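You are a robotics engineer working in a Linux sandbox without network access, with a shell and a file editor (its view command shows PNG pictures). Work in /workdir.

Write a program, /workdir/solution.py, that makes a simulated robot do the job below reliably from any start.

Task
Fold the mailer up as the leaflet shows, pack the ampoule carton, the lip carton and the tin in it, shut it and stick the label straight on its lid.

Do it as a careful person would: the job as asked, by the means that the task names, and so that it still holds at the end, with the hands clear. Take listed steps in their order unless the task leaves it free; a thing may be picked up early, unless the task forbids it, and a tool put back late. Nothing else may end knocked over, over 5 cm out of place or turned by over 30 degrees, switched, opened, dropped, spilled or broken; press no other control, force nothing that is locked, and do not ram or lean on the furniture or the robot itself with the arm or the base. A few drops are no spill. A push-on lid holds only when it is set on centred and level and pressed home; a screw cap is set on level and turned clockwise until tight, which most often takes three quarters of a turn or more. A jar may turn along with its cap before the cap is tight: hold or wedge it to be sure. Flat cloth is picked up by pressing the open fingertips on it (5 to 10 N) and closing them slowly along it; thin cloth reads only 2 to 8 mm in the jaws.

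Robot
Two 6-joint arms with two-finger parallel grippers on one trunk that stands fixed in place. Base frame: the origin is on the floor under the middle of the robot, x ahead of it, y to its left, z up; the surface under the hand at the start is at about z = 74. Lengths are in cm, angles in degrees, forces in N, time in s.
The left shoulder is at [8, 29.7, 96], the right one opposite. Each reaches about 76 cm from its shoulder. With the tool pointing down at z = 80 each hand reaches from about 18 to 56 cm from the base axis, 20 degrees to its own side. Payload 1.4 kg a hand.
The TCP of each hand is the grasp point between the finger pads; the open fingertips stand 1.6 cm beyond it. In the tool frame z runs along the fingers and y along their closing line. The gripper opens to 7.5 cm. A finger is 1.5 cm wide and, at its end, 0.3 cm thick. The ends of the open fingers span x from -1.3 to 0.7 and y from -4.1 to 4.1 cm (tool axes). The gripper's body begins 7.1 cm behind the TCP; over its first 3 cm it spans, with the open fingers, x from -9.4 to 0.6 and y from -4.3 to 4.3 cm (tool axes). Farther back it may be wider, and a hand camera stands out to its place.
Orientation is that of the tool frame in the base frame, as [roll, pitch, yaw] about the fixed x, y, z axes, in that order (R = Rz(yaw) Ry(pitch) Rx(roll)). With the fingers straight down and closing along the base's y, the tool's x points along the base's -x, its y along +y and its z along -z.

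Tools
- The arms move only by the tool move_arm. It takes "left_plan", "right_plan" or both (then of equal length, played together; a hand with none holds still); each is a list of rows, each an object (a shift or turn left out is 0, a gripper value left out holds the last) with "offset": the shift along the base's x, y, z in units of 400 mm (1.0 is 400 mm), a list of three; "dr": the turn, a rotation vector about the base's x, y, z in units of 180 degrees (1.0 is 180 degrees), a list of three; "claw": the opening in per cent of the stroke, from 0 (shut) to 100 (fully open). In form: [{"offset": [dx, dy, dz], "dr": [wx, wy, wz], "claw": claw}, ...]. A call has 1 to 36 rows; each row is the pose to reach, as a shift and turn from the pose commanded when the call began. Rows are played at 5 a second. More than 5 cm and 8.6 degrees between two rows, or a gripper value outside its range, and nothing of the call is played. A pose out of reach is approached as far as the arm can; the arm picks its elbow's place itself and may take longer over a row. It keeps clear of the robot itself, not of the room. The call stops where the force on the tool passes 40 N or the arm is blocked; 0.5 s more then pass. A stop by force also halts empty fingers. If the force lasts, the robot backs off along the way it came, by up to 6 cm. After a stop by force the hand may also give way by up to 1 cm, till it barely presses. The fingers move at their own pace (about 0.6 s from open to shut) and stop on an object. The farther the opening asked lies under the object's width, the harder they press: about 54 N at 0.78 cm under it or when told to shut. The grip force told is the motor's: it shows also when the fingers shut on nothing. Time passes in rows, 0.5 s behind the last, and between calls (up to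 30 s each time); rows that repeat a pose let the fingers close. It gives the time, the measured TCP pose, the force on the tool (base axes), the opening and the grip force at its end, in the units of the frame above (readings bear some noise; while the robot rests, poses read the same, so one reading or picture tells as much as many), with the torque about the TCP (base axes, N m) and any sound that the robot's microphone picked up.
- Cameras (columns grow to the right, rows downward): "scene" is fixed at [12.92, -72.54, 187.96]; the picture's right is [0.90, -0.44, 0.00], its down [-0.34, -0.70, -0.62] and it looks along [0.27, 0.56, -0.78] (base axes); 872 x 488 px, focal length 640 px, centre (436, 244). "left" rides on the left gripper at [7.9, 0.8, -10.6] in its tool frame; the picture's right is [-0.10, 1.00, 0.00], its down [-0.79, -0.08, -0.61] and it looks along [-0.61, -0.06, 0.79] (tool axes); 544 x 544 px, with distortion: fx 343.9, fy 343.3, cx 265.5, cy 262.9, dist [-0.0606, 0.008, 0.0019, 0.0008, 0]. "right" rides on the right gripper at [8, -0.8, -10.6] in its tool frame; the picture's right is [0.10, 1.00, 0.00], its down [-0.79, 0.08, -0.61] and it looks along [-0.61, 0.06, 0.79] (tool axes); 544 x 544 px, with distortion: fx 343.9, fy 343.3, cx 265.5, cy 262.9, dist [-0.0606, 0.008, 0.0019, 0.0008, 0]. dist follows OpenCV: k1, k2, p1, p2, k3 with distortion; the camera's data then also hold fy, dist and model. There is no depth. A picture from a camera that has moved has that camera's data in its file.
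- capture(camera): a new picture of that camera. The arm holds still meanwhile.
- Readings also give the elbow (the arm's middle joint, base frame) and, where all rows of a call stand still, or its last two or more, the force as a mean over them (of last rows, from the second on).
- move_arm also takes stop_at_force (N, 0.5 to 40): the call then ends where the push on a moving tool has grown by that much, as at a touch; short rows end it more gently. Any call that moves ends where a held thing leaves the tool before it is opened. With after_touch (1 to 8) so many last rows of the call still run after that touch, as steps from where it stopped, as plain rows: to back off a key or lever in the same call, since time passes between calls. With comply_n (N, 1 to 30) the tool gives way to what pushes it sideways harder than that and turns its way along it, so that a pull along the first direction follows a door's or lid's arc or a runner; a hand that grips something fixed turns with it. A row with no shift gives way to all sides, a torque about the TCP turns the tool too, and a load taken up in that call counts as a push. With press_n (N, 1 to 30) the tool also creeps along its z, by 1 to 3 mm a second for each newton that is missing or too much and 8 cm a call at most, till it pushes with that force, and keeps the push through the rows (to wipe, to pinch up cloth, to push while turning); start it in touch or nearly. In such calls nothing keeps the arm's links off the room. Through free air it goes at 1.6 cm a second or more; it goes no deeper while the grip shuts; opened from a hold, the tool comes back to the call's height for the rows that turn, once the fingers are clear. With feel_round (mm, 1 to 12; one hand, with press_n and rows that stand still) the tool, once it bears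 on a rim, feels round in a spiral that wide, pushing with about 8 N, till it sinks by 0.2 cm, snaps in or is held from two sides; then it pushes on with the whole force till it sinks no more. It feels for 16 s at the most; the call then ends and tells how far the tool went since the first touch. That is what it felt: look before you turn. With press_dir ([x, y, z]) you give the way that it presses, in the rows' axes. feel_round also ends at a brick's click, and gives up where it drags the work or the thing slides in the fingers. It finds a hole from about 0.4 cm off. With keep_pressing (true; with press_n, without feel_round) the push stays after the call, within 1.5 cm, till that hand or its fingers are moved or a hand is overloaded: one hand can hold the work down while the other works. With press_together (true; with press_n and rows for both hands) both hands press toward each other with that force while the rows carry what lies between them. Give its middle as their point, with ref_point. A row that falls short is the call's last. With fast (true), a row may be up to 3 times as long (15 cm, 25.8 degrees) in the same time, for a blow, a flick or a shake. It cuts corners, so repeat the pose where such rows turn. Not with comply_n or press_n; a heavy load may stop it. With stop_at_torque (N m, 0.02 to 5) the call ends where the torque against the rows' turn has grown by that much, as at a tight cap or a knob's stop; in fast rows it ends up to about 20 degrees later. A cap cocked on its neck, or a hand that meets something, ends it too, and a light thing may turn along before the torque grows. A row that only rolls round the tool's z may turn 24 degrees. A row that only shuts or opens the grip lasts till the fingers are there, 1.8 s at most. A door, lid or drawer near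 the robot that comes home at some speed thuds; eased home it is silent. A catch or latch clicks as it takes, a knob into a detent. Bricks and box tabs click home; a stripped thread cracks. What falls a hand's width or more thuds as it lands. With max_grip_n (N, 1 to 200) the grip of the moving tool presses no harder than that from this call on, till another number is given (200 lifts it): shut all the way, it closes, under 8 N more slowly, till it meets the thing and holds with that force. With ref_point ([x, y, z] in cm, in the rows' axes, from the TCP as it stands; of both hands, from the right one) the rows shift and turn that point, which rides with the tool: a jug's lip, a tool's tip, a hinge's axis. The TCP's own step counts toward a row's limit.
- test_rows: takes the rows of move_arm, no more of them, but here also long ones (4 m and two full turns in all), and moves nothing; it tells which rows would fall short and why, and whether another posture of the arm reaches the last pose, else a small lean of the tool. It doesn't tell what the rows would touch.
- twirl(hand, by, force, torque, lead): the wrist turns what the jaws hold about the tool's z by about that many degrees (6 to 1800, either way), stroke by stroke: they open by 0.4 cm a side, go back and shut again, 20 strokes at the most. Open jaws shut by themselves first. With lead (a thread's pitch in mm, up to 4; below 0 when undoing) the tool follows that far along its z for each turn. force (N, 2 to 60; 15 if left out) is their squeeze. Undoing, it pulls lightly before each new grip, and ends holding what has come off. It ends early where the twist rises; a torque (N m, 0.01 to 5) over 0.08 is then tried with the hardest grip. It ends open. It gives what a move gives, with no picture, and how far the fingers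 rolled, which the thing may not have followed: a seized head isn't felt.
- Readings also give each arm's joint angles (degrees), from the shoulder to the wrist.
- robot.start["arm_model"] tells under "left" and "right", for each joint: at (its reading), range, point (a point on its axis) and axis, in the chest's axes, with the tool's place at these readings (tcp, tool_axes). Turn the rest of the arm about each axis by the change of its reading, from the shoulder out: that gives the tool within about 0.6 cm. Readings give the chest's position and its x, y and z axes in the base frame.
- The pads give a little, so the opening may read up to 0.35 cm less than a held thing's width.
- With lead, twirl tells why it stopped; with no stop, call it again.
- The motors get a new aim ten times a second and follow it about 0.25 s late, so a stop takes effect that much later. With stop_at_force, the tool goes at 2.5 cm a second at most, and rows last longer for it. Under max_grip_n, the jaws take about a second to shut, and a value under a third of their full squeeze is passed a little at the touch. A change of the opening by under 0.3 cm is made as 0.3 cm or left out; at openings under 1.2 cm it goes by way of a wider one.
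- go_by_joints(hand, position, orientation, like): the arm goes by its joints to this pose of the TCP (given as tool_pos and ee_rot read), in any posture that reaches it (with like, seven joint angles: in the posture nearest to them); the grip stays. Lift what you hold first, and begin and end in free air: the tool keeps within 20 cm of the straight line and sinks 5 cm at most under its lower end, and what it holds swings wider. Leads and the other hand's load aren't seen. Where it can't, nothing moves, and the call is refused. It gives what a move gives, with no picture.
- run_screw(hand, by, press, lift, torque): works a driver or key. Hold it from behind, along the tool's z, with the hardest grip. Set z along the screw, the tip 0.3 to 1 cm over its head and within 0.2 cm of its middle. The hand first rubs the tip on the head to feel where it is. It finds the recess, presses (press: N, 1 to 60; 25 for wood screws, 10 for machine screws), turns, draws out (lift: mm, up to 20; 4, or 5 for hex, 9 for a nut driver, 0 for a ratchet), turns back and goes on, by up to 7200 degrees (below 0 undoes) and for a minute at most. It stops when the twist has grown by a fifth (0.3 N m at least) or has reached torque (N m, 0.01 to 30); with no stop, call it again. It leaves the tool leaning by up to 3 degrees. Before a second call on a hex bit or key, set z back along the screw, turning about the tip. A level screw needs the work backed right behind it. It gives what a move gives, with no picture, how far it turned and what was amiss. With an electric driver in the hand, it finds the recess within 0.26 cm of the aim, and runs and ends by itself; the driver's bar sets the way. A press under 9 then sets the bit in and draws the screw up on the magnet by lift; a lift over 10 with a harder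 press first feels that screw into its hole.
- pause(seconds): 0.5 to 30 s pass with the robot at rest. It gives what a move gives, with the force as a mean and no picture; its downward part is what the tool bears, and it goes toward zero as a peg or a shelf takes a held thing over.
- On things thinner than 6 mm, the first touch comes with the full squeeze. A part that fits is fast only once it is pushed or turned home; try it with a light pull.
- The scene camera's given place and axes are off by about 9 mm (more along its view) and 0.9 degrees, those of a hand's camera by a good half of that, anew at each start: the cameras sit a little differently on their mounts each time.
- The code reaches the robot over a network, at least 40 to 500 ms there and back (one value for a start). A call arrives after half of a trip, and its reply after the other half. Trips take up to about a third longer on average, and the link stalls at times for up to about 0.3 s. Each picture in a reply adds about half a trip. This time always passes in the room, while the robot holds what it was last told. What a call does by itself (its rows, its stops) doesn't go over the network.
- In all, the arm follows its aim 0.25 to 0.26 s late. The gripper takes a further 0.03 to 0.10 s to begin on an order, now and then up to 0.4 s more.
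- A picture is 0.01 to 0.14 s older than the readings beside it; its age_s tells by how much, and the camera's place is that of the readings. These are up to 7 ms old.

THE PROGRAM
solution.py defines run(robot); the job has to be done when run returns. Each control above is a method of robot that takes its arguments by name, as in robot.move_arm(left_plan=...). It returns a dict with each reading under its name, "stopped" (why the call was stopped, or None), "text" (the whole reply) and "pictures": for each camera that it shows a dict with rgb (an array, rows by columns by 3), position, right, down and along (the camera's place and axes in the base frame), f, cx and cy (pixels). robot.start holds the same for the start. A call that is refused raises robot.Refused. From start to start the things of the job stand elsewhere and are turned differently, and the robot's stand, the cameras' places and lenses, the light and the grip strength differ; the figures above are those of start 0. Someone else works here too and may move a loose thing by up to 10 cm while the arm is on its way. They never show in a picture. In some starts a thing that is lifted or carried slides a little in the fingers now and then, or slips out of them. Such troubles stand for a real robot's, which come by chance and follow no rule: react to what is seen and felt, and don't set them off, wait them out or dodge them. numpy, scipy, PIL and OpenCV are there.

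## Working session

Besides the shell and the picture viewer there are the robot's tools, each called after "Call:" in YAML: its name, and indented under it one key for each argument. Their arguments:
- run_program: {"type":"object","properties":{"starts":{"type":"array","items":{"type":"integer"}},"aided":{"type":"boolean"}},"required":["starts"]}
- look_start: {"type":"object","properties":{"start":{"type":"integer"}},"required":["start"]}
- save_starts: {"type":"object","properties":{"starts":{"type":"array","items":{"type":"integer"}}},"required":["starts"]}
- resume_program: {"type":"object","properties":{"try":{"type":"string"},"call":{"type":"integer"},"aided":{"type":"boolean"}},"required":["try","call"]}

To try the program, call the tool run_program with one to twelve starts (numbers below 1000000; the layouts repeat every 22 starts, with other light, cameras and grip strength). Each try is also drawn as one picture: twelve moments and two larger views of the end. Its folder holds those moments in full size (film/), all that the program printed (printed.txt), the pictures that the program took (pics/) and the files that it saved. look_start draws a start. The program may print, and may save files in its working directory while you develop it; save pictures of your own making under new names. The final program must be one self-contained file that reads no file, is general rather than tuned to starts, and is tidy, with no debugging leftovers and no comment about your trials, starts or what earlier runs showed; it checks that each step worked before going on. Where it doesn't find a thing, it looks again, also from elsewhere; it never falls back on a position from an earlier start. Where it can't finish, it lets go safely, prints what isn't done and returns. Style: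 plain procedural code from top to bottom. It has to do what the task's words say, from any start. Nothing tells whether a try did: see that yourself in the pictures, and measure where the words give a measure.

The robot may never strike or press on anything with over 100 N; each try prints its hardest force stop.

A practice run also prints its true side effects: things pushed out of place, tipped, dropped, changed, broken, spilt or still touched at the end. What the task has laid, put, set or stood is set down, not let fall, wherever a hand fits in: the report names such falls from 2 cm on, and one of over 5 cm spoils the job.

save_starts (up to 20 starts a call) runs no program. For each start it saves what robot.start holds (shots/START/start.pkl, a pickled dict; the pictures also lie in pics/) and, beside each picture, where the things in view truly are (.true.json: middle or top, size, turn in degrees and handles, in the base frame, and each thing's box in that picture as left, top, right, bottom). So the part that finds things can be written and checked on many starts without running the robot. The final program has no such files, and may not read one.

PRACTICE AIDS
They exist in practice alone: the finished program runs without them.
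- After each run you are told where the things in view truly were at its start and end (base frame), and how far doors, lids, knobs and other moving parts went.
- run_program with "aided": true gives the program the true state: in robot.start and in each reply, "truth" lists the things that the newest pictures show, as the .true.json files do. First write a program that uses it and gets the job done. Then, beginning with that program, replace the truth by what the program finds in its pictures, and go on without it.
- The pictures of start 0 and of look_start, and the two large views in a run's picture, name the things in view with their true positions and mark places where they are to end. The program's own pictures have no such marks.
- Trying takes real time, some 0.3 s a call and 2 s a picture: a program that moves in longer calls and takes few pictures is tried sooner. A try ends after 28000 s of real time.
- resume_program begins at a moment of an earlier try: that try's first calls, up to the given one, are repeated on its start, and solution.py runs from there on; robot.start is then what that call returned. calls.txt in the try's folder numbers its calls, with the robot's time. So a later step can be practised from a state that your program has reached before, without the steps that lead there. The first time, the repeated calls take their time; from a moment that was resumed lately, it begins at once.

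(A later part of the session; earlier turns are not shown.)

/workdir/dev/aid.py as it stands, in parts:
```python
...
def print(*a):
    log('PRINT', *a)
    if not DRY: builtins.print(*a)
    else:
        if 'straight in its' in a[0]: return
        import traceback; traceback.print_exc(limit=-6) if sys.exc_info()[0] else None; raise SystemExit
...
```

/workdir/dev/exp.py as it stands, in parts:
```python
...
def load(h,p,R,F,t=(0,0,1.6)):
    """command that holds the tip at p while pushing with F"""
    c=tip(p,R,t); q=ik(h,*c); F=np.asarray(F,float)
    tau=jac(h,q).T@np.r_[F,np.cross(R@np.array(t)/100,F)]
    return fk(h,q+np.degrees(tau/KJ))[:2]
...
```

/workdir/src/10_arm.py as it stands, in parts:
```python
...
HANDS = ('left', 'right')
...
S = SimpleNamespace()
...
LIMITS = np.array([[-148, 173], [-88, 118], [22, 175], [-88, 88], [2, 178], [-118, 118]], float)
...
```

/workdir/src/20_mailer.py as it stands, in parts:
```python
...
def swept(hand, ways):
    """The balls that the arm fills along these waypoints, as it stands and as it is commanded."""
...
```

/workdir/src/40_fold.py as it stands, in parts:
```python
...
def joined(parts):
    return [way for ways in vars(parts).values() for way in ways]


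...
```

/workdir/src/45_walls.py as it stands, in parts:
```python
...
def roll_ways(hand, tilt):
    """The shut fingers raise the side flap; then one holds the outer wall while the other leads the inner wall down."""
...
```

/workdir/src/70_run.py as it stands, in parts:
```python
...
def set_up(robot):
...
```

```bash
cd /workdir && cat src/55_lid.py src/60_label.py src/70_run.py
```

```text
# ---------------------------------------------------------------- the lid

LID = TUCK_V - LID_V
LID_PARTS = ['lid', 'tuck flap', 'left wing', 'right wing']


def lid_lean():
    """By how many degrees the lid leans forward from upright."""
    return S.folds['back wall'] + S.folds['lid'] - 90


def on_lid(hand, angle, place, R, gap=0.0, down=0.0, finger=None):
    """A waypoint that is given for the upright lid, from its hinge, and has turned forward with it by this angle."""
    turn = about(X, angle)
    return at(hand, lid_hinge() + turn @ place, turn @ R, gap, (0, 0, -down), None if finger is None else turn @ finger)


def lid_hinge():
    return np.array([0, FLOOR_V + WALL * cos_sin(np.clip(S.folds['back wall'], 86, 91))[0], WALL + CARD / 2])


def hold_lid(hand, avoid):
    """Takes the standing lid from the side, across its flat wing, and sets it upright."""
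    def make(lean, s):
        R = tool(lean, spin=90)
        return [on_lid(hand, angle, (7.2, 0, s) - back * R[:, 2], R, gap)
                for angle, back, gap in ((lid_lean(), 9.5, 4.5), (lid_lean(), 0, 4.5), (0, 0, 0))]
    chosen = choose(hand, make, obstacles(without=['lid', hand + ' wing']), swept(OTHER[hand], avoid), lean=(62, 55, 68), s=(6, 5))
    arrive({hand: make(**chosen)[0], OTHER[hand]: avoid[0]})
    look(hand)
    ways = make(**chosen)
    stroke(hand, ways[:2], cm=2.5)
    pinch(hand, 'lid')
    stroke(hand, ways[2:])
    S.folds['lid'] -= lid_lean()


def lid_flap_ways(hand, name, lean, along):
    """The tuck flap is creased only so far that it still springs against the front wall, which keeps the lid shut."""
    if name == 'tuck flap':
        return pinch_fold_ways(hand, lid_hinge() + (along, 0, LID), Z, -Y, tool(lean, spin=90), 5.1, S.folds[name], flat=False)
    return pinch_fold_ways(hand, lid_hinge() + (WING_U + 0.2, 0, along), X, -Y, tool(lean, spin=90), 3.7, S.folds[name])


def plan_lid_flap(hand, name):
    choices = dict(lean=(52, 60, 45), along=(1, 3)) if name == 'tuck flap' else dict(lean=(60, 56, 64), along=(5.2, 4.6))
    return choose(hand, lambda **choice: joined(lid_flap_ways(hand, name, **choice)), obstacles(without=[name, 'lid', hand + ' wing']), None, **choices)


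def fold_lid_flap(hand, name, pressed=0.0):
    """Gives back the waypoints that let the flap go."""
    chosen = plan_lid_flap(hand, name)
    travel(hand, lid_flap_ways(hand, name, **chosen).enter[0])
    look(hand)
    ways = lid_flap_ways(hand, name, **chosen)
    pinch_fold(hand, ways, pressed)
    if pressed and not 0.36 < reading(hand).gap < 1.2:
        raise Failed(f'the {name} did not fold over')
    return ways.leave


def fold_lid_flaps():
    """The right hand keeps hold of its wing, so as to steady the lid. Gives back the waypoints that let it go."""
    hold_lid('left', joined(lid_flap_ways('right', 'tuck flap', **plan_lid_flap('right', 'tuck flap'))))
    for _ in range(2):
        if S.folds['tuck flap'] < 42:
            stroke('right', fold_lid_flap('right', 'tuck flap'))
            look('right', {'tuck flap': (62, 0, 25)})
    if S.folds['tuck flap'] < 42:
        raise Failed('the tuck flap did not take its crease')
    leave = fold_lid_flap('right', 'right wing', 0.4)
    S.folds['right wing'] = 172
    grip('left', 3.5)
    stroke('left', [shifted(S.aim['left'], -9.5 * S.aim['left'].R[:, 2])], cm=2.5, settle=0)
    stroke('left', fold_lid_flap('left', 'left wing', 0.8), max_grip_n=200)
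    look('left', {'left wing': (95, 20, 60)})
    return leave


def shutting_ways(hand, lean, u):
    """The open fingers sit over the lid's front corner and carry it down; one then presses the lid home."""
    def astride(angle, up=0.0, behind=0.0, force=0.0):
        R = about(X, -min(angle + 8, 28)) @ tool(np.interp(angle, (0, 30), (lean, 20)), spin=90)
        gap = 3.9 / abs(R[1, 1])
        down = 1.3 + gap * abs(R[2, 1]) - 0.5 * abs(R[2, 0])
        return on_lid(hand, angle, (u, CARD / 2 + behind, LID - down + up), R, gap + behind, force, Y)

    def on_top(angle, force, up=0.0):
        return on_lid(hand, angle, (u, CARD / 2 + 0.2 + up, 7.4), about(X, -7 - angle) @ tool(20, spin=90), 4.4, force, Y)
    first = np.clip(lid_lean(), 0, 52)
    return SimpleNamespace(
        over=[astride(first, 6, 1.5), astride(first, 3.5, 1.5), astride(first, 2, 1.5, 3)],
        enter=[astride(first, 0.6, 1.5, 4), astride(first, 0.2, 0, 4)],
        carry=[astride(angle, force=np.interp(angle, (15, 35), (5, 2.5))) for angle in (5, 15, 25, 35, 45, 52, 58, 63, 68) if angle > first],
        press=[on_top(70, 7), on_top(76, 8), on_top(83, 8), on_top(90, 10), on_top(90, 16)],
        leave=[on_top(90, 6), on_top(90, 0), on_top(90, 0, 1.5), on_top(90, 0, 8)])


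def shut_lid(leave):
    chosen = choose('left', lambda **choice: joined(shutting_ways('left', **choice)),
                    obstacles(without=[*LID_PARTS, 'front wall']), None, lean=(35, 25, 45), u=(2, 4))
    travel('left', shutting_ways('left', **chosen).over[0])
    look('left')
    ways = shutting_ways('left', **chosen)
    stroke('left', ways.over)
    if leave:
        stroke('right', leave, max_grip_n=200)
        S.folds['right wing'] = 98
    stroke('left', ways.enter + ways.carry + ways.press, cm=0.8, degrees=4, settle=4)
    stroke('left', ways.leave)
    S.folds.update({'lid': 91, 'tuck flap': 90})
    look('left', {'lid': (91, 70, 45), 'tuck flap': (90, 62), 'left wing': (95, 15), 'right wing': (95, 15)})


def shut_next():
    """Folds the lid's flaps if they need it, and shuts the lid. Tells whether that was still to do."""
    flaps_folded = S.folds['tuck flap'] > 42 and min(S.folds['left wing'], S.folds['right wing']) > 72
    if flaps_folded and lid_lean() > 83:
        return False
    make_room(unfit_for_lid)
    S.unsure = LID_PARTS
    shut_lid([] if flaps_folded else fold_lid_flaps())
    return True


# ---------------------------------------------------------------- the label

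LABEL_U, LID_TOP = 2.1, WALL + CARD
LABEL_CORNERS = block(*2 * LABEL_HALF, -0.005, 0.005)
# How the right hand holds the label by its faces: its yaw and spin, and the fingertips' place on the label.
Hold = namedtuple('Hold', 'yaw spin u v')


def at_label(pose, height, hold, tilt, gap, ahead=0.0, back=0.0):
    R = about(X, -tilt) @ tool(0, 90, -hold.yaw, hold.spin)
    level = R[:, 2] * (1, 1, 0)
    return at('right', (hold.u, hold.v + ahead, height) - back * level / length(level), R, gap, pose=pose)


def label_taking_ways(hold, tilt):
    return [at_label(S.places['label'], FEEDER_TOP + up, hold, tilt, gap, back=back)
            for gap, back, up in ((4, 4, 0.5), (4, 0, 0.3), (0, 0, 0.3), (0, 0, 6))]


def label_place():
    return np.array([*placed(S.mailer, (LABEL_U, 0, 0))[:2], S.mailer[2]])


def label_laying_ways(hold, tilt):
    """The label's far edge meets the lid first, and the fingers come down in an arc about it."""
    def way(angle, gap=0.0, back=0.0, up=0.0):
        c, s = np.multiply(cos_sin(angle), LABEL_HALF[1] - hold.v)
        return at_label(label_place(), LID_TOP + s + up, hold, tilt, gap, LABEL_HALF[1] - hold.v - c, back)
    return SimpleNamespace(over=[way(tilt + 5, up=3), way(tilt + 5, up=1.3)], down=[way(angle) for angle in np.linspace(tilt + 5, 7, 6)],
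                           leave=[way(7, 1), way(7, 1, 3), way(7, 1, 3, 6)])


def plan_label_laying(hold):
    cloud = obstacles(without=['lid', 'label'])
    return min((trouble('right', joined(label_laying_ways(hold, tilt)), cloud, None) + 0.08 * tilt, tilt) for tilt in (30, 40, 50))


def take_label():
    """Looks at the label from close by, pinches the end that stands out from the feeder and peels it off."""
    for _ in range(3):
        before = S.places['label']
        chosen = choose('right', lambda forward, back: [at('right', (0, -back, 17), tool(0, forward), FULL_GAP, pose=(*before[:2], -90))],
                        obstacles(), None, forward=(0, 10, 20), back=(6, 9))
        arrive({'right': at('right', (0, -chosen['back'], 17), tool(0, chosen['forward']), FULL_GAP, pose=(*before[:2], -90)),
                'left': parked('left', 0)})
        if not find_label([picture('right')]):
            raise Failed('the label is no longer where it was')
        if length(S.places['label'][:2] - before[:2]) < 3:
            break
    cloud, options = obstacles(without=['label', 'feeder']), []
    for yaw, spin in product((0, 20, -20, 40, -40), (90, -90)):
        hold = Hold(yaw, spin, 1.7 * cos_sin(yaw)[1], 1.3 - LABEL_HALF[1])
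        cost, tilt = min((trouble('right', label_taking_ways(hold, tilt), cloud, None) + 0.15 * max(tilt, 22), tilt) for tilt in (15, 22, 30, 40))
        options.append((cost + plan_label_laying(hold)[0] + 0.03 * abs(yaw), hold, tilt))
    _, hold, tilt = min(options)
    ways = label_taking_ways(hold, tilt)
    travel('right', ways[0])
    stroke('right', ways[1:2])
    stroke('right', ways[2:3], settle=3, max_grip_n=200)
    S.held['right'], S.load['right'] = hold, np.array([(-1.5, 0, 4, 2), (1.5, 0, 4, 2)])
    stroke('right', ways[3:], carrying=True)


def label_in_hand(view, hold):
    """The hold that a picture of the label in the right hand shows, or None. The label droops a little."""
    tips, spread = as_true('right', reading('right')), np.array([6, 0.6, 0.6, 5])

    def corners(change):
        yaw, u, v, droop = change + (hold.yaw, hold.u, hold.v, 5)
        return tips.p + (LABEL_CORNERS - (u, v, 0)) @ (tips.R @ tool(0, 90, -yaw, hold.spin).T @ about(X, -droop)).T
    for _, pixels in outlines(view, view.colours['white'], 600, 4):
        pixels = pixels[outside_by(view, corners(np.zeros(4)), pixels) < 60]
        if len(pixels) > 80:
            change = least_squares(lambda change: np.r_[outside_by(view, corners(change), pixels), 4 * change / spread], np.zeros(4),
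                                   x_scale=spread, loss='soft_l1').x
            if (abs(outside_by(view, corners(change), pixels)) < 4).mean() > 0.6:
                return Hold(hold.yaw + change[0], hold.spin, hold.u + change[1], hold.v + change[2])
    return None


def on_label(u, v, R, up=0.0, force=0.0, gap=0.0):
    return at('left', (-u, v, LID_TOP + dip(R) + up), R, gap, (0, 0, -force), pose=label_place())


def lay_label():
    """The left hand looks how the label sits in the right one, and pins its far end while the right hand draws out."""
    tilt = plan_label_laying(S.held['right'])[1]
    ways = label_laying_ways(S.held['right'], tilt)

    def watching(lean, u, v):
        return [on_label(u, v, tool(lean, 0, 0, 90), 12, gap=FULL_GAP)]

    def pinning(lean, yaw):
        R = tool(lean, 0, yaw, 90)
        return [on_label(-5, 2.5, R, 7), on_label(0, 2.5, R, 2.5), on_label(0, 2.5, R, 0.5), on_label(0, 2.5, R, 0, 6)]
    travel('right', ways.over[0], carrying=True)
    travel('left', watching(**choose('left', watching, obstacles(), standing('right'), lean=(10, 20, 30), u=(-3, -6), v=(3, 5)))[0])
    hold = label_in_hand(look('left'), S.held['right'])
    if hold is None:
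        forget_load('right')
        raise Failed('the label is not in the hand')
    ways = label_laying_ways(hold, tilt)
    stroke('right', ways.over, carrying=True)
    chosen = choose('left', pinning, obstacles(without=['lid']), swept('right', ways.down + ways.leave), lean=(25, 35, 45, 55), yaw=(0, -15, -30))
    travel('left', pinning(**chosen)[0])
    stroke('right', ways.down, cm=0.6)
    stroke('left', pinning(**chosen)[1:])
    forget_load('right')
    S.label_laid = True
    stroke('right', ways.leave, cm=0.6)
    stroke('left', pinning(**chosen)[2:0:-1])


def press_label():
    """Dabs the label down all over, and looks whether it lies straight in its place."""
    park('right')
    dabs = ((0.8, 0), (0.1, 0), (0, 7), (0, 7), (0.1, 0), (0.8, 0))
    R = choose('left', lambda R: [on_label(u, v, R, 0, 7) for u, v in product((-2, 2), (-3.3, 3.3))], obstacles(without=['lid']), None,
               R=[tool(lean, 0, 0, 90) for lean in (25, 35, 15)])['R']
    travel('left', on_label(0, 3.3, R, 2.5))
    stroke('left', [on_label(u, v, R, *dab) for u, v in product((0, -2, 2), np.linspace(3.3, -3.3, 6)) for dab in dabs])
    let_go('left')
    travel('left', on_label(-4, 0, tool(10, 0, 0, 90), 12, gap=FULL_GAP))
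    view = look('left', {'lid': (91, 70)})
    fits = [fitted_body(view, LABEL_CORNERS + LID_TOP * Z, middle, pixels)
            for middle, pixels in outlines(view, view.colours['white'], 600, 4) if len(pixels) > 60]
    pose, share = max([(None, 0), *fits], key=lambda pair: pair[1])
    if share < 0.3 or length(pose[:2] - label_place()[:2]) > 2 or abs(wrap(pose[2] - S.mailer[2], 180)) > 6:
        print('The label is not seen to lie straight in its place.')
    S.label_pressed = True


def label_next():
    """Takes the next step with the label. Tells whether there was one left."""
    if S.label_pressed:
        return False
    if S.label_laid:
        press_label()
    elif S.held:
        lay_label()
    else:
        take_label()
    return True


# ---------------------------------------------------------------- the job

def set_up(robot):
    S.robot, S.reply, S.clicks, S.wariness, S.label_laid, S.label_pressed = robot, robot.start, 0, 0.0, False, False
    S.aim, S.lead, S.held, S.places, S.unsure, S.packed = {}, {}, {}, {}, [], []
    S.error, S.mount, S.cast, S.load, S.bears_at = (dict.fromkeys(HANDS, value) for value in (NO_ERROR, np.zeros(3), np.zeros(2), NO_LOAD, 0))
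    S.mailer, S.folds, S.clutter = np.zeros(3), dict.fromkeys(NAMES[1:], 0.0), np.zeros((0, 3))
    S.sent, S.doubt = {hand: reading(hand) for hand in HANDS}, first_doubt()
    for hand in HANDS:
        stay(hand)


def back_off():
    """Both hands stop pushing, let go of the mailer and draw back the way that has the most room."""
    gaps = {}
    for hand in HANDS:
        stay(hand)
        gap, S.bears_at[hand] = reading(hand).gap, 0
        if gap < 1 and not isinstance(S.held.get(hand), Hold):
            forget_load(hand)
        gaps[hand] = 0 if hand in S.held else min(gap + 1.8 * (gap > 0.01), FULL_GAP)
    move({hand: [S.aim[hand]._replace(gap=gaps[hand])] for hand in HANDS}, settle=3, max_grip_n=22 if S.held else 200)
    for hand in sorted(HANDS, key=lambda hand: -S.aim[hand].p[2]):
        here, cloud, other = S.aim[hand], obstacles(), standing(OTHER[hand])

        def crowding(shift):
            arm = swept(hand, [here, shifted(here, shift)])
            return (np.maximum(2 - room_for(arm, cloud, other), 0) ** 2).mean() + 9 * max(-limit_margin(arm.q), 0)
        if here.p[2] < TABLE + 18:
            shifts = [up * Z - back * here.R[:, 2] for up, back in ((9, 0), (5, 5), (2, 9), (0, 10), (5, 0))]
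            move({hand: [shifted(here, min(shifts, key=crowding))]}, cm=1.5)


def see_through(take_step, look_first, most_failures):
    """Takes steps until none is left. After one that fails, the hands let go and the table is looked over anew."""
    failures, upset = 0, False
    for _ in range(18 + most_failures):
        try:
            if upset:
                back_off()
            if upset or look_first:
                survey()
            S.unsure, upset, look_first = [], False, False
            if not take_step():
                return
        except (Failed, S.robot.Refused) as failure:
            failures, upset = failures + 1, True
            if failures > most_failures:
                raise Failed(failure)
            print(f'Trying again, as {failure}.')
    raise Failed('it took too many steps')


STAGES = [('folding the mailer', fold_next, True, 8), ('packing', pack_next, True, 8),
          ('shutting the lid', shut_next, False, 4), ('sticking the label on', label_next, False, 4)]


def run(robot):
    set_up(robot)
    for number, (_, *stage) in enumerate(STAGES):
        try:
            see_through(*stage)
        except Failed as failure:
            print(f'Stopped, as {failure}. Not done: {", ".join(what for what, *_ in STAGES[number:])}.')
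            break
    try:
        back_off()
        arrive({hand: parked(hand, S.aim[hand].gap) for hand in HANDS})
    except (Failed, robot.Refused) as failure:
        print(f'The hands could not be drawn right back, as {failure}.')
```

```bash
cd /workdir && cat dev/aid.py dev/all.py dev/vis.py dev/ed.py
```

```text
# ================================================================ development aids
import builtins, pickle, json, base64, sys, time
np.set_printoptions(precision=2, suppress=True, linewidth=200)
T = {}; QS = []
DRY = __name__ == '__main__'
def log(*a):
    if DRY: builtins.print(*a)
    else:
        with open('log.txt', 'a') as f: builtins.print(*a, file=f)
def note(r):
    for t in r.get('truth') or []: T[t['name']] = t
def short(n): return ''.join(w[0] if w not in ('wing', 'top') else w[0].upper() for w in n.split())
def angles(r):
    d = {t['name'].replace('mailer ', ''): t for t in r.get('truth') or []}
    m = d.get('mailer')
    return (f"{m['centre'][0]},{m['centre'][1]},{m['yaw']:.0f} t{m.get('tilt')} " if m else '') + ' '.join(short(n) + ':%.0f' % t['now'] for n, t in sorted(d.items()) if 'now' in t and abs(t['now']) > 1.5)
class Spy:
    def __init__(self, robot): self.r = robot; self.start = robot.start; self.n = 0; self.Refused = robot.Refused; self.looks = []
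    def move_arm(self, **kw):
        r = self.r.move_arm(**kw); self.n += 1; note(r)
        extra = [l for l in r['text'].split('\n') if l and not l.startswith(('left_', 'right_', 'left joints allow', 'right joints allow', 'time_s', 'chest', 'truth', 'stops so'))]
        if extra or r['stopped']: log('   TEXT', (r['stopped'] or '')[:170], [e[:150] for e in extra if not e.startswith('stopped')], r['left_ft_force'], r['right_ft_force'])
        return r
    def capture(self, camera):
        r = self.r.capture(camera=camera); self.n += 1; note(r)
        if VERBOSE: log(f'#{self.n + BASE} cap {camera[0]}', angles(r))
        self.looks.append(dict(call=self.n + BASE, camera=camera, truth=dict(T), fresh=[t['name'] for t in r.get('truth') or []], state=state(('room', 'clutter')), reply={k: v for k, v in S.reply.items() if k not in ('pictures', 'truth')}))
        if not DRY: pickle.dump(self.looks, open('looks.pkl', 'wb'))
        return r
    def __getattr__(self, k): return getattr(self.r, k)
def state(skip=()): return pickle.loads(pickle.dumps({k: (v if k not in ('aim', 'sent') else {h: tuple(w) for h, w in v.items()}) for k, v in vars(S).items() if k not in ('robot', 'reply', 'views', 'held', *skip)} | {'held': {h: tuple(w) for h, w in S.held.items()}}))
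def checkpoint(name):
    log(f'== {name} t={S.reply["time_s"]}')
    if not DRY: pickle.dump((S.robot.n + BASE, state(), T), open(f'cp_{name}.pkl', 'wb'))
def why(arm, cloud, other):
    c = arm.centres[:arm.real]; d, i = cloud.query(c); d = d - arm.radii; r, b = np.unravel_index(d.argmin(), d.shape)
    loc = (cloud.data[i[r, b]] - placed(S.mailer, np.zeros(3))) @ about(Z, S.mailer[2])
    out = 'cloud %.1f ball %d row %d/%d at %s' % (d.min(), b, r, arm.real, loc.round(0))
    out += ' table %.1f' % (c[..., 2] - TABLE - arm.radii)[:, :len(ARM_BALLS)].min()
    out += ' beam %.1f' % (np.hypot(np.maximum(arm.centres[:, 5:, 0] - BEAM[0], 0), np.maximum(arm.centres[:, 5:, 2] - BEAM[1], 0)) - arm.radii[5:]).min()
    if other is not None: out += ' arm %.1f' % min((length(arm.centres[:, :, None] - o[None, None]) - arm.radii[:, None] - other.radii).min() for o in other.centres)
    return out
_move, _choose = move, choose
def move(plans, *a, **k):
    ok = _move(plans, *a, **k)
    f = sys._getframe(1); names = []
    while f and len(names) < 2:
        if f.f_code.co_name not in ('stroke', 'grip', 'together'): names.append(f'{f.f_code.co_name}:{f.f_lineno}')
        f = f.f_back
    if VERBOSE and not DRY and (VERBOSE > 1 or not names[0].startswith(('travel', 'let_go')) or not ok):
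        B = about(Z, S.mailer[2])
        for h, w in list(plans.items())[:1 if names[0].startswith(('lead_round', 'pinch_fold')) else 2]:
            f1 = lambda v: ' '.join('%.1f' % x for x in v)
            log(f'#{S.robot.n + BASE} {names[0].split(":")[0]} {h[0]} tip {f1(tip_on_mailer(h))} err {f1((as_true(h, reading(h)).p - w[-1].p) @ B * (OUTWARD[h], 1, 1))} F {" ".join("%.0f" % x for x in np.array(S.reply[h + "_ft_force"]) @ B * (OUTWARD[h], 1, 1))} g{S.reply[h + "_finger_gap"]} |', angles(S.reply))
    return ok
def choose(hand, make, cloud, other, **choices):
    t = time.time(); c = _choose(hand, make, cloud, other, **choices); ways = make(**c); arm = swept(hand, ways)
    cost = trouble(hand, ways, cloud, other)
    if cost > 3 or (DRY and '-v' in sys.argv):
        log('  choose', sys._getframe(1).f_code.co_name, hand[0], {k: (v if np.ndim(v) < 2 else [i for i, x in enumerate(choices[k]) if x is v][0]) for k, v in c.items()},
            'cost %.1f margin %.0f q3 %.0f strain %.0f room %.1f (%.1fs)' % (cost, limit_margin(arm.q), arm.q[:, 2].min(), arm.strain, room_for(arm, cloud, other).min(), time.time() - t), why(arm, cloud, other) if room_for(arm, cloud, other).min() < 1 else '')
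    return c
_stroke = stroke
def stroke(hand, ways, *a, **k):
    if sys._getframe(1).f_code.co_name == 'travel':
        arm = swept(hand, [S.aim[hand]._replace(push=np.zeros(3)), *ways]); room = room_for(arm, obstacles(), standing(OTHER[hand])).min()
        if room < 1: log('  TRAVEL', hand, sys._getframe(2).f_code.co_name, 'room %.1f margin %.0f' % (room, limit_margin(arm.q)), why(arm, obstacles(), standing(OTHER[hand])))
    return _stroke(hand, ways, *a, **k)
def pose_of(t): return np.array([t['centre'][0], t['centre'][1], t['yaw']])
def true_folds(): return {**({'front wall': 0} if DRY else {}), **{n[7:].replace('lid wing', 'wing'): t['now'] for n, t in T.items() if 'now' in t and n.startswith('mailer ')}}
_learn = learn
def learn(fit):
    ok = _learn(fit); tf = true_folds(); st = dict(zip(NAMES[1:], fit.state[9:]))
    line = '   fit %s %s sh %.2f st %.2f n%d cam %.1f %.1f' % (fit.view.hand[0], 'ok' if ok else 'BAD', fit.share, fit.stray, len(fit.view.edges), length(fit.state[:3]), length(fit.state[3:6]))
    line += ' M %.1f %.1f %.0f' % tuple(fit.state[6:9])
    if 'mailer' in T: d = fit.state[6:9] - pose_of(T['mailer']); line += ' (d %.1f %.1f %.1f)' % (d[0], d[1], wrap(d[2]))
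    line += ''.join(' %s:%.0f%s' % (short(n), st[n], '/%.0f' % tf[n] if n in tf else '') for n in st if n in fit.guessed or abs(st[n] - tf.get(n, st[n])) > 12)
    if VERBOSE or not ok: log(line)
    return ok
_sighting, _find_label, _in_hand, _plan_taking, _plan_laying, _taking = sighting, find_label, label_in_hand, plan_taking, plan_laying, label_taking_ways
def sighting(views, name):
    r = _sighting(views, name); t = T.get(name)
    log('   sight', name, len(views), r, (pose_of(t), t['centre'][2]) if t else '', 'in %.1f' % inside_by(name, r[0]) if r else ''); return r
def find_label(views):
    r = _find_label(views); log('   label', r, S.places.get('label'), pose_of(T['label']) if 'label' in T else ''); return r
def label_in_hand(view, hold):
    r = _in_hand(view, hold); log('   in hand', hold, r and np.array(r), T.get('label')); return r
def plan_taking(*a):
    r = _plan_taking(*a); hand = r[0]; ways = taking_ways(hand, *a, *r[1:])
    log('  plan', a[0], r, 'take %.1f' % trouble(hand, ways, obstacles(without=['clutter']), None), 'lay', np.array(_plan_laying(hand, a[0], r[1]))); return r
class Dry:
    Refused = RuntimeError
    def __init__(self, start):
        self.start = pickle.load(open(f'/workdir/shots/{start}/start.pkl', 'rb')); self.time = 0; self.pics = 0
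        self.start['truth'] = sum((json.load(open(f'/workdir/shots/{start}/pics/000_{c}.true.json'))['things'] for c in ('scene', 'left', 'right')), [])
        self.s = {k: v for k, v in self.start.items() if k != 'truth'}; self.s['text'] = ''
    def move_arm(self, **kw):
        for h in HANDS:
            for r in kw.get(h + '_plan', [])[-1:]:
                self.s[h + '_tool_pos'] = np.array(self.s[h + '_tool_pos']) + 40 * np.array(r['offset'])
                self.s[h + '_ee_rot'] = Rotation.from_matrix(turned(180 * np.array(r['dr'])) @ Rotation.from_euler('xyz', self.s[h + '_ee_rot'], degrees=True).as_matrix()).as_euler('xyz', degrees=True)
                self.s[h + '_finger_gap'] = r['claw'] * 0.075; n = len(kw[h + '_plan'])
        self.s['time_s'] = round(self.s['time_s'] + 0.8 + 0.2 * n, 1)
        return dict(self.s)
    def capture(self, camera): return dict(self.s)
def begin(robot):
    global BASE
    _set_up(robot); S.robot = Spy(robot); note(robot.start); S.done = []
    if RESUME:
        BASE, st, t = pickle.loads(base64.b64decode(RESUME)); T.update(t)
        for k, v in st.items(): setattr(S, k, v if k not in ('aim', 'sent') else {h: Way(*w) for h, w in v.items()})
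        S.held = {h: Hold(*w) if len(w) == 4 else w for h, w in S.held.items()}; S.views = []
        if not DRY: note(robot.start)
        else:
            for h, w in S.sent.items(): robot.s.update({h + '_tool_pos': w.p - FINGERTIP * w.R[:, 2], h + '_ee_rot': Rotation.from_matrix(w.R).as_euler('xyz', degrees=True)})
_set_up, set_up = set_up, begin
def print(*a):
    log('PRINT', *a)
    if not DRY: builtins.print(*a)
    else:
        if 'straight in its' in a[0]: return
        import traceback; traceback.print_exc(limit=-6) if sys.exc_info()[0] else None; raise SystemExit
def tracked(f):
    def g(*a, **k):
        name = '_'.join([f.__name__] + [x for x in a if isinstance(x, str)]).replace(' ', '_')
        if DRY and ('-v' in sys.argv or 'slide' in name or 'front_ear_right' in name): log('>', name, S.mailer, a if 'slide' in name else '')
        if not DRY and sys._getframe(1).f_code.co_name.endswith('_next'): checkpoint('%03d_%s' % (S.robot.n + BASE, name))
        if name == STOP: raise Stop
        return f(*a, **k)
    return g
class Stop(Exception): pass
STOP = None
for n in 'fold_front_wall fold_front_ear lift_side_flap fold_back_ear build_left_wall build_right_wall slide_box take_good lay_good fold_lid_flaps shut_lid take_label lay_label press_label lay_straight'.split(): globals()[n] = tracked(globals()[n])
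if DRY:
    def look(hand, guesses=None, spread=None):
        S.robot.looks.append(0); S.folds.update({n: a[0 if n in LID_PARTS else -1] for n, a in (guesses or {}).items()}); return SimpleNamespace(colours={'white': 0}) if S.label_laid else 'look'
    def picture(hand): S.robot.looks.append(0)
    def find_mailer(views, unsure=()): return True
    def tip_on_mailer(hand): return (S.aim[hand].p - placed(S.mailer, np.zeros(3))) @ about(Z, S.mailer[2]) * (OUTWARD[hand], 1, 1)
    def true_up(hand): pass
    def pinch(hand, name, force=200): grip(hand, 0, force)
    _seat = seating_way
    def seating_way(hand, gap, down=0):
        S.clicks += down > 20; return _seat(hand, gap, down)
    def sighting(views, name): return (np.array([*placed(S.mailer, (0, STACK_V, 0))[:2], S.mailer[2]]), 1) if views == ['look'] else (pose_of(T[name]), TRAY_FLOOR)
    def find_label(views): return True
    def label_in_hand(view, hold): return hold
    def outlines(*a): return []
    _grip, _pf = grip, pinch_fold
    def grip(hand, gap, force=200, wait=0):
        _grip(hand, gap, force, wait)
        if force == 22: S.reply[hand + '_finger_gap'] = 5
    def pinch_fold(hand, ways, pressed=0):
        _pf(hand, ways, pressed); S.reply[hand + '_finger_gap'] = 0.5
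    def survey():
        look_from(LOOKOUTS); S.views = []
        if hasattr(S, 'room'): return
        S.mailer = pose_of(T['mailer']); S.mailer[2] = wrap(S.mailer[2] + 90) - 90; L = S.places['label'] = pose_of(T['label']); S.places['feeder'] = np.r_[placed(L, (0, 4.3, 0))[:2], L[2]]; S.edge = L[0] - 24
        tray = pose_of(T['goods tray']) if 'goods tray' in T else np.array([T['tin']['centre'][0] + 2.5, T['tin']['centre'][1], T['tin']['yaw']])
        cl = np.zeros(TABLE_CELLS.shape[:2], np.uint8)
        for pose, size in ((tray, (13.5, 30.5)), (S.places['feeder'], (12.5, 15)), (np.array([S.edge + 70, S.mailer[1], -90]), (36, 38))):
            cl |= (abs((TABLE_CELLS - placed(pose, np.zeros(3))) @ about(Z, pose[2]))[..., :2] < np.array(size) / 2).all(-1)
        S.clutter = TABLE_CELLS[cl > 0]; S.room = cv2.distanceTransform(1 - cl, cv2.DIST_L2, 5) - cv2.distanceTransform(cl, cv2.DIST_L2, 5) - 0.5 + cl
BASE, VERBOSE, RESUME = 0, 1, None
_run = run
def run(robot):
    global STAGES
    if RESUME:
        _begin = globals()['set_up']
        def resumed(robot):
            _begin(robot)
            STAGES[0] = (*STAGES[0][:2], False, 8)
        globals()['set_up'] = resumed
    STAGES = [(*s[:3], min(s[3], FAILS)) for s in STAGES]
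    try: _run(robot); log('END', S.reply['time_s'], angles(S.reply), {k: (T[k]['centre'], T[k]['yaw']) for k in (*GOODS, 'label') if k in T})
    except Stop: log('STOPPED')
FAILS = 3
import glob, pickle, json, sys, time
exec(''.join(open(p).read() for p in sorted(glob.glob('/workdir/src/*.py'))))
from PIL import Image
np.set_printoptions(precision=2, suppress=True, linewidth=200)
def log(*a): print(*a)
def short(n): return ''.join(w[0] if w not in ('wing', 'top') else w[0].upper() for w in n.split())
def load_picture(path):
    d = json.load(open(path[:-4] + '.json')); d['rgb'] = np.array(Image.open(path).convert('RGB')); return d
def load_state(st):
    for k, v in st.items(): setattr(S, k, v if k not in ('aim', 'sent') else {h: Way(*w) for h, w in v.items()})
def load_cp(path):
    n, st, T = pickle.load(open(path, 'rb')); load_state(st); return T
def looks(run):
    d = glob.glob(f'/workdir/runs/{run}')[0]; L = pickle.load(open(d + '/looks.pkl', 'rb'))
    files = sorted(glob.glob(d + '/pics/*.png'), key=lambda f: int(f.split('/')[-1].split('_')[0]))[-len(L):]
    for l, f in zip(L, files):
        assert f.endswith(l['camera'] + '.png'), f
        l['file'] = f
    return L
def open_look(l, state=None):
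    load_state(pickle.loads(pickle.dumps(state or l['state']))); S.reply = dict(l['reply'])
    return view_of(l['camera'], load_picture(l['file']))
def now_state(): return np.r_[np.zeros(6), S.mailer, [S.folds[n] for n in NAMES[1:]]]
def draw(view, state=None, text='', zoom=1, marks=(), edges=True, mask=None):
    im = np.clip(view.rgb[..., ::-1] * 1.3, 0, 255).astype(np.uint8).copy()
    if mask is not None: im[cv2.morphologyEx(np.uint8(mask), cv2.MORPH_GRADIENT, disc(1)) > 0] = (255, 0, 255)
    im = cv2.resize(im, None, fx=zoom, fy=zoom)
    dot = lambda p, r, c: cv2.circle(im, tuple(np.round((p + .5) * zoom - .5).astype(int)), r, c, -1)
    if edges:
        for p in view.edges: dot(p, 0, (0, 255, 255))
    if state is not None:
        for p in visible_rim(view, state)[0]: dot(p, 1, (255, 120, 0))
    if len(marks):
        for p in projected(view, view.eye, np.array(marks))[0]:
            if abs(p).max() < 2000: dot(p, 3, (0, 0, 255))
    im = im[::-1, ::-1].copy()
    cv2.putText(im, text, (4, 22), 0, 0.7, (0, 255, 0), 2)
    return im
def sheet(ims, cols, scale=1.0, out='/workdir/v/a.png'):
    ims = [cv2.resize(i, (int(544 * scale), int(544 * scale * i.shape[0] / i.shape[1])), interpolation=cv2.INTER_AREA) for i in ims]
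    h = max(i.shape[0] for i in ims); ims = [np.pad(i, ((0, h - i.shape[0]), (0, 0), (0, 0))) for i in ims]
    ims += [ims[0] * 0] * (-len(ims) % cols)
    cv2.imwrite(out, np.vstack([np.hstack(ims[k:k + cols]) for k in range(0, len(ims), cols)]))
def sub(path, old, new, count=1):
    path = '/workdir/' + path
    s = open(path).read(); assert old in s, (path, old[:70]); open(path, 'w').write(s.replace(old, new, count))
def between(path, first, last, new):
    """replaces from `first` up to (not including) `last`"""
    path = '/workdir/' + path
    s = open(path).read(); a = s.index(first); b = s.index(last, a) if last else len(s)
    open(path, 'w').write(s[:a] + new + s[b:])
A, M, V, L, F, W, P, D, B, R = ('src/' + n + '.py' for n in '10_arm 20_mailer 30_vision 35_look 40_fold 45_walls 50_pack 55_lid 60_label 70_run'.split())
```

```bash
cd /workdir && cat > dev/rollmap.py <<'EOF'
exec(open('/workdir/dev/vis.py').read())
class Rb: start = pickle.load(open('/workdir/shots/0/start.pkl','rb'))
set_up(Rb)
for hand in HANDS:
    print(hand)
    for yaw in (-110,-100,-90,-80,-70):
        for x in (36.5,38.5,41,44):
            line=''
            for y in (-15,-10,-5,0,5,10,15):
                S.mailer=np.array([x,y,yaw],float)
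                best=None
                for tilt in (28,24,20,15):
                    ways=joined(roll_ways(hand,tilt))
                    arm=swept(hand,ways)
                    m=np.minimum(arm.q-LIMITS[:,0],LIMITS[:,1]-arm.q)
                    r,j=np.unravel_index(m.argmin(),m.shape)
                    if best is None or m.min()>best[0]: best=(m.min(),j+1,r%arm.real,arm.real,tilt)
                line+=' | %4.0f J%d r%2d/%d t%d'%best
            print(yaw,x,line)
EOF
python3 dev/rollmap.py
```

```text
left
-110 36.5  |   29 J4 r13/24 t28 |   26 J4 r13/24 t28 |   26 J4 r13/24 t28 |   26 J5 r 9/24 t28 |   22 J5 r 9/24 t28 |   20 J5 r 9/24 t28 |   13 J4 r 0/24 t28
-110 38.5  |   32 J4 r13/24 t28 |   30 J4 r13/24 t28 |   29 J4 r13/24 t28 |   26 J5 r 9/24 t28 |   22 J5 r 9/24 t28 |   20 J5 r 9/24 t28 |    8 J4 r 0/24 t28
-110 41  |   36 J4 r13/24 t28 |   34 J4 r13/24 t28 |   30 J5 r 8/24 t28 |   26 J5 r 9/24 t28 |   22 J5 r 9/24 t28 |   18 J4 r 0/24 t28 |  -12 J3 r 0/24 t28
-110 44  |   38 J5 r 8/24 t28 |   34 J5 r 8/24 t28 |   30 J5 r 8/24 t28 |   26 J5 r 9/24 t28 |   23 J5 r 9/24 t28 |  -11 J3 r 0/24 t28 |  -32 J3 r 0/24 t28
-100 36.5  |   19 J4 r11/25 t24 |   16 J4 r13/24 t28 |   14 J4 r13/24 t28 |   14 J4 r13/24 t28 |   18 J4 r13/24 t28 |   21 J5 r 9/24 t28 |   20 J5 r10/25 t24
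-100 38.5  |   23 J4 r10/24 t28 |   20 J4 r13/24 t28 |   18 J4 r13/24 t28 |   18 J4 r13/24 t28 |   22 J4 r13/24 t28 |   22 J5 r 9/24 t28 |   20 J5 r10/25 t24
-100 41  |   27 J4 r10/24 t28 |   24 J4 r13/24 t28 |   22 J4 r13/24 t28 |   23 J4 r13/24 t28 |   27 J5 r 9/24 t28 |   23 J5 r 9/24 t28 |   20 J5 r 9/24 t28
-100 44  |   32 J4 r13/24 t28 |   29 J4 r13/24 t28 |   28 J4 r13/24 t28 |   29 J4 r13/24 t28 |   27 J5 r 9/24 t28 |   23 J5 r 9/24 t28 |   21 J5 r 9/24 t28
-90 36.5  |    9 J4 r10/24 t28 |    5 J4 r11/25 t24 |    3 J4 r10/24 t28 |    1 J4 r13/24 t28 |    2 J4 r13/24 t28 |    9 J4 r13/24 t28 |   18 J3 r17/24 t28
-90 38.5  |   12 J4 r10/24 t28 |    9 J4 r13/27 t15 |    8 J4 r13/24 t28 |    6 J4 r13/24 t28 |    7 J4 r13/24 t28 |   13 J4 r13/24 t28 |   21 J5 r11/27 t15
-90 41  |   17 J4 r10/24 t28 |   14 J4 r13/27 t15 |   13 J4 r13/24 t28 |   11 J4 r13/24 t28 |   13 J4 r13/24 t28 |   18 J4 r13/24 t28 |   22 J5 r 9/24 t28
-90 44  |   22 J4 r10/24 t28 |   20 J4 r10/24 t28 |   18 J4 r13/24 t28 |   17 J4 r13/24 t28 |   19 J4 r13/24 t28 |   23 J4 r13/24 t28 |   23 J5 r 9/24 t28
-80 36.5  |    2 J4 r11/25 t24 |   -6 J4 r11/25 t24 |  -13 J4 r10/24 t28 |  -14 J4 r11/25 t20 |  -13 J4 r13/24 t28 |   -9 J4 r13/24 t28 |    2 J4 r13/24 t28
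-80 38.5  |    5 J4 r10/24 t28 |   -2 J4 r10/24 t28 |   -6 J4 r10/24 t28 |   -7 J4 r10/24 t28 |   -6 J4 r13/24 t28 |   -3 J4 r13/24 t28 |    6 J4 r13/24 t28
-80 41  |    9 J4 r10/24 t28 |    4 J4 r11/25 t24 |    0 J4 r10/24 t28 |    0 J4 r11/25 t20 |    0 J4 r13/24 t28 |    3 J4 r13/24 t28 |   11 J4 r13/24 t28
-80 44  |   14 J4 r10/24 t28 |   10 J4 r10/24 t28 |    7 J4 r11/25 t24 |    7 J4 r11/25 t24 |    7 J4 r13/24 t28 |   10 J4 r13/24 t28 |   16 J4 r13/24 t28
-70 36.5  |   -1 J4 r11/27 t15 |  -12 J4 r12/27 t15 |  -26 J4 r11/25 t24 |  -38 J4 r10/24 t28 |  -39 J4 r10/24 t28 |  -30 J4 r13/24 t28 |  -21 J4 r13/24 t28
-70 38.5  |    2 J4 r11/27 t15 |   -7 J4 r12/27 t15 |  -18 J4 r11/25 t24 |  -27 J4 r11/25 t24 |  -27 J4 r13/27 t15 |  -20 J4 r13/24 t28 |  -14 J4 r13/24 t28
-70 41  |    7 J4 r12/27 t15 |   -2 J4 r11/25 t20 |  -11 J4 r10/24 t28 |  -16 J4 r10/24 t28 |  -16 J4 r10/24 t28 |  -11 J4 r13/24 t28 |   -6 J4 r13/24 t28
-70 44  |   11 J4 r13/27 t15 |    3 J4 r11/25 t20 |   -3 J4 r10/24 t28 |   -6 J4 r11/25 t24 |   -6 J4 r10/24 t28 |   -2 J4 r13/24 t28 |    2 J4 r13/24 t28
right
-110 36.5  |  -21 J4 r13/24 t28 |  -30 J4 r13/24 t28 |  -39 J4 r11/25 t20 |  -38 J4 r10/24 t28 |  -26 J4 r11/25 t24 |  -12 J4 r12/27 t15 |   -1 J4 r11/27 t15
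-110 38.5  |  -14 J4 r13/24 t28 |  -20 J4 r13/24 t28 |  -27 J4 r13/27 t15 |  -27 J4 r10/24 t28 |  -18 J4 r11/25 t24 |   -7 J4 r12/27 t15 |    2 J4 r11/27 t15
-110 41  |   -6 J4 r13/24 t28 |  -11 J4 r13/24 t28 |  -16 J4 r10/24 t28 |  -16 J4 r10/24 t28 |  -11 J4 r10/24 t28 |   -2 J4 r11/25 t20 |    7 J4 r12/27 t15
-110 44  |    2 J4 r13/24 t28 |   -2 J4 r13/24 t28 |   -6 J4 r10/24 t28 |   -6 J4 r10/24 t28 |   -3 J4 r10/24 t28 |    3 J4 r11/25 t24 |   11 J4 r13/27 t15
-100 36.5  |    2 J4 r13/24 t28 |   -9 J4 r13/24 t28 |  -13 J4 r13/24 t28 |  -14 J4 r11/25 t24 |  -13 J4 r13/27 t15 |   -6 J4 r10/24 t28 |    2 J4 r11/25 t24
-100 38.5  |    6 J4 r13/24 t28 |   -3 J4 r13/24 t28 |   -6 J4 r13/24 t28 |   -7 J4 r10/24 t28 |   -6 J4 r10/24 t28 |   -2 J4 r10/24 t28 |    5 J4 r10/24 t28
-100 41  |   11 J4 r13/24 t28 |    3 J4 r13/24 t28 |    0 J4 r13/24 t28 |    0 J4 r10/24 t28 |    0 J4 r10/24 t28 |    4 J4 r10/24 t28 |    9 J4 r10/24 t28
-100 44  |   16 J4 r13/24 t28 |   10 J4 r13/24 t28 |    7 J4 r13/24 t28 |    7 J4 r10/24 t28 |    7 J4 r11/25 t24 |   10 J4 r10/24 t28 |   14 J4 r11/25 t20
-90 36.5  |   18 J3 r17/24 t28 |    9 J4 r13/24 t28 |    2 J4 r13/24 t28 |    1 J4 r13/24 t28 |    3 J4 r11/25 t24 |    5 J4 r10/24 t28 |    9 J4 r10/24 t28
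-90 38.5  |   21 J5 r11/27 t15 |   13 J4 r13/24 t28 |    7 J4 r13/24 t28 |    6 J4 r13/24 t28 |    8 J4 r13/24 t28 |    9 J4 r11/25 t24 |   12 J4 r10/24 t28
-90 41  |   22 J5 r 9/24 t28 |   18 J4 r13/24 t28 |   13 J4 r13/24 t28 |   11 J4 r13/24 t28 |   13 J4 r13/24 t28 |   14 J4 r11/25 t24 |   17 J4 r10/24 t28
-90 44  |   23 J5 r 9/24 t28 |   23 J4 r13/24 t28 |   19 J4 r13/24 t28 |   17 J4 r13/24 t28 |   18 J4 r13/24 t28 |   20 J4 r10/24 t28 |   22 J4 r10/24 t28
-80 36.5  |   20 J5 r10/25 t24 |   21 J5 r 9/24 t28 |   18 J4 r13/24 t28 |   14 J4 r13/24 t28 |   14 J4 r13/24 t28 |   16 J4 r13/24 t28 |   19 J4 r10/24 t28
-80 38.5  |   20 J5 r10/25 t24 |   22 J5 r 9/24 t28 |   22 J4 r13/24 t28 |   18 J4 r13/24 t28 |   18 J4 r13/24 t28 |   20 J4 r13/24 t28 |   23 J4 r11/25 t24
-80 41  |   20 J5 r 9/24 t28 |   23 J5 r 9/24 t28 |   27 J5 r 9/24 t28 |   23 J4 r13/24 t28 |   22 J4 r13/24 t28 |   24 J4 r13/24 t28 |   27 J4 r10/24 t28
-80 44  |   21 J5 r 9/24 t28 |   23 J5 r 9/24 t28 |   27 J5 r 9/24 t28 |   29 J4 r13/24 t28 |   28 J4 r13/24 t28 |   29 J4 r13/24 t28 |   32 J4 r13/24 t28
-70 36.5  |   13 J4 r 0/24 t28 |   20 J5 r 9/24 t28 |   22 J5 r 9/24 t28 |   26 J5 r 9/24 t28 |   26 J4 r13/24 t28 |   26 J4 r13/24 t28 |   29 J4 r13/24 t28
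-70 38.5  |    8 J4 r 0/24 t28 |   20 J5 r 9/24 t28 |   22 J5 r 9/24 t28 |   26 J5 r 9/24 t28 |   29 J4 r13/24 t28 |   30 J4 r13/24 t28 |   32 J4 r13/24 t28
-70 41  |  -12 J3 r 0/24 t28 |   18 J4 r 0/24 t28 |   22 J5 r 9/24 t28 |   26 J5 r 9/24 t28 |   30 J5 r 8/24 t28 |   34 J4 r13/24 t28 |   36 J4 r13/24 t28
-70 44  |  -32 J3 r 0/24 t28 |  -11 J3 r 0/24 t28 |   23 J5 r 9/24 t28 |   26 J5 r 9/24 t28 |   30 J5 r 8/24 t28 |   34 J5 r 8/24 t28 |   38 J5 r 8/24 t28
```

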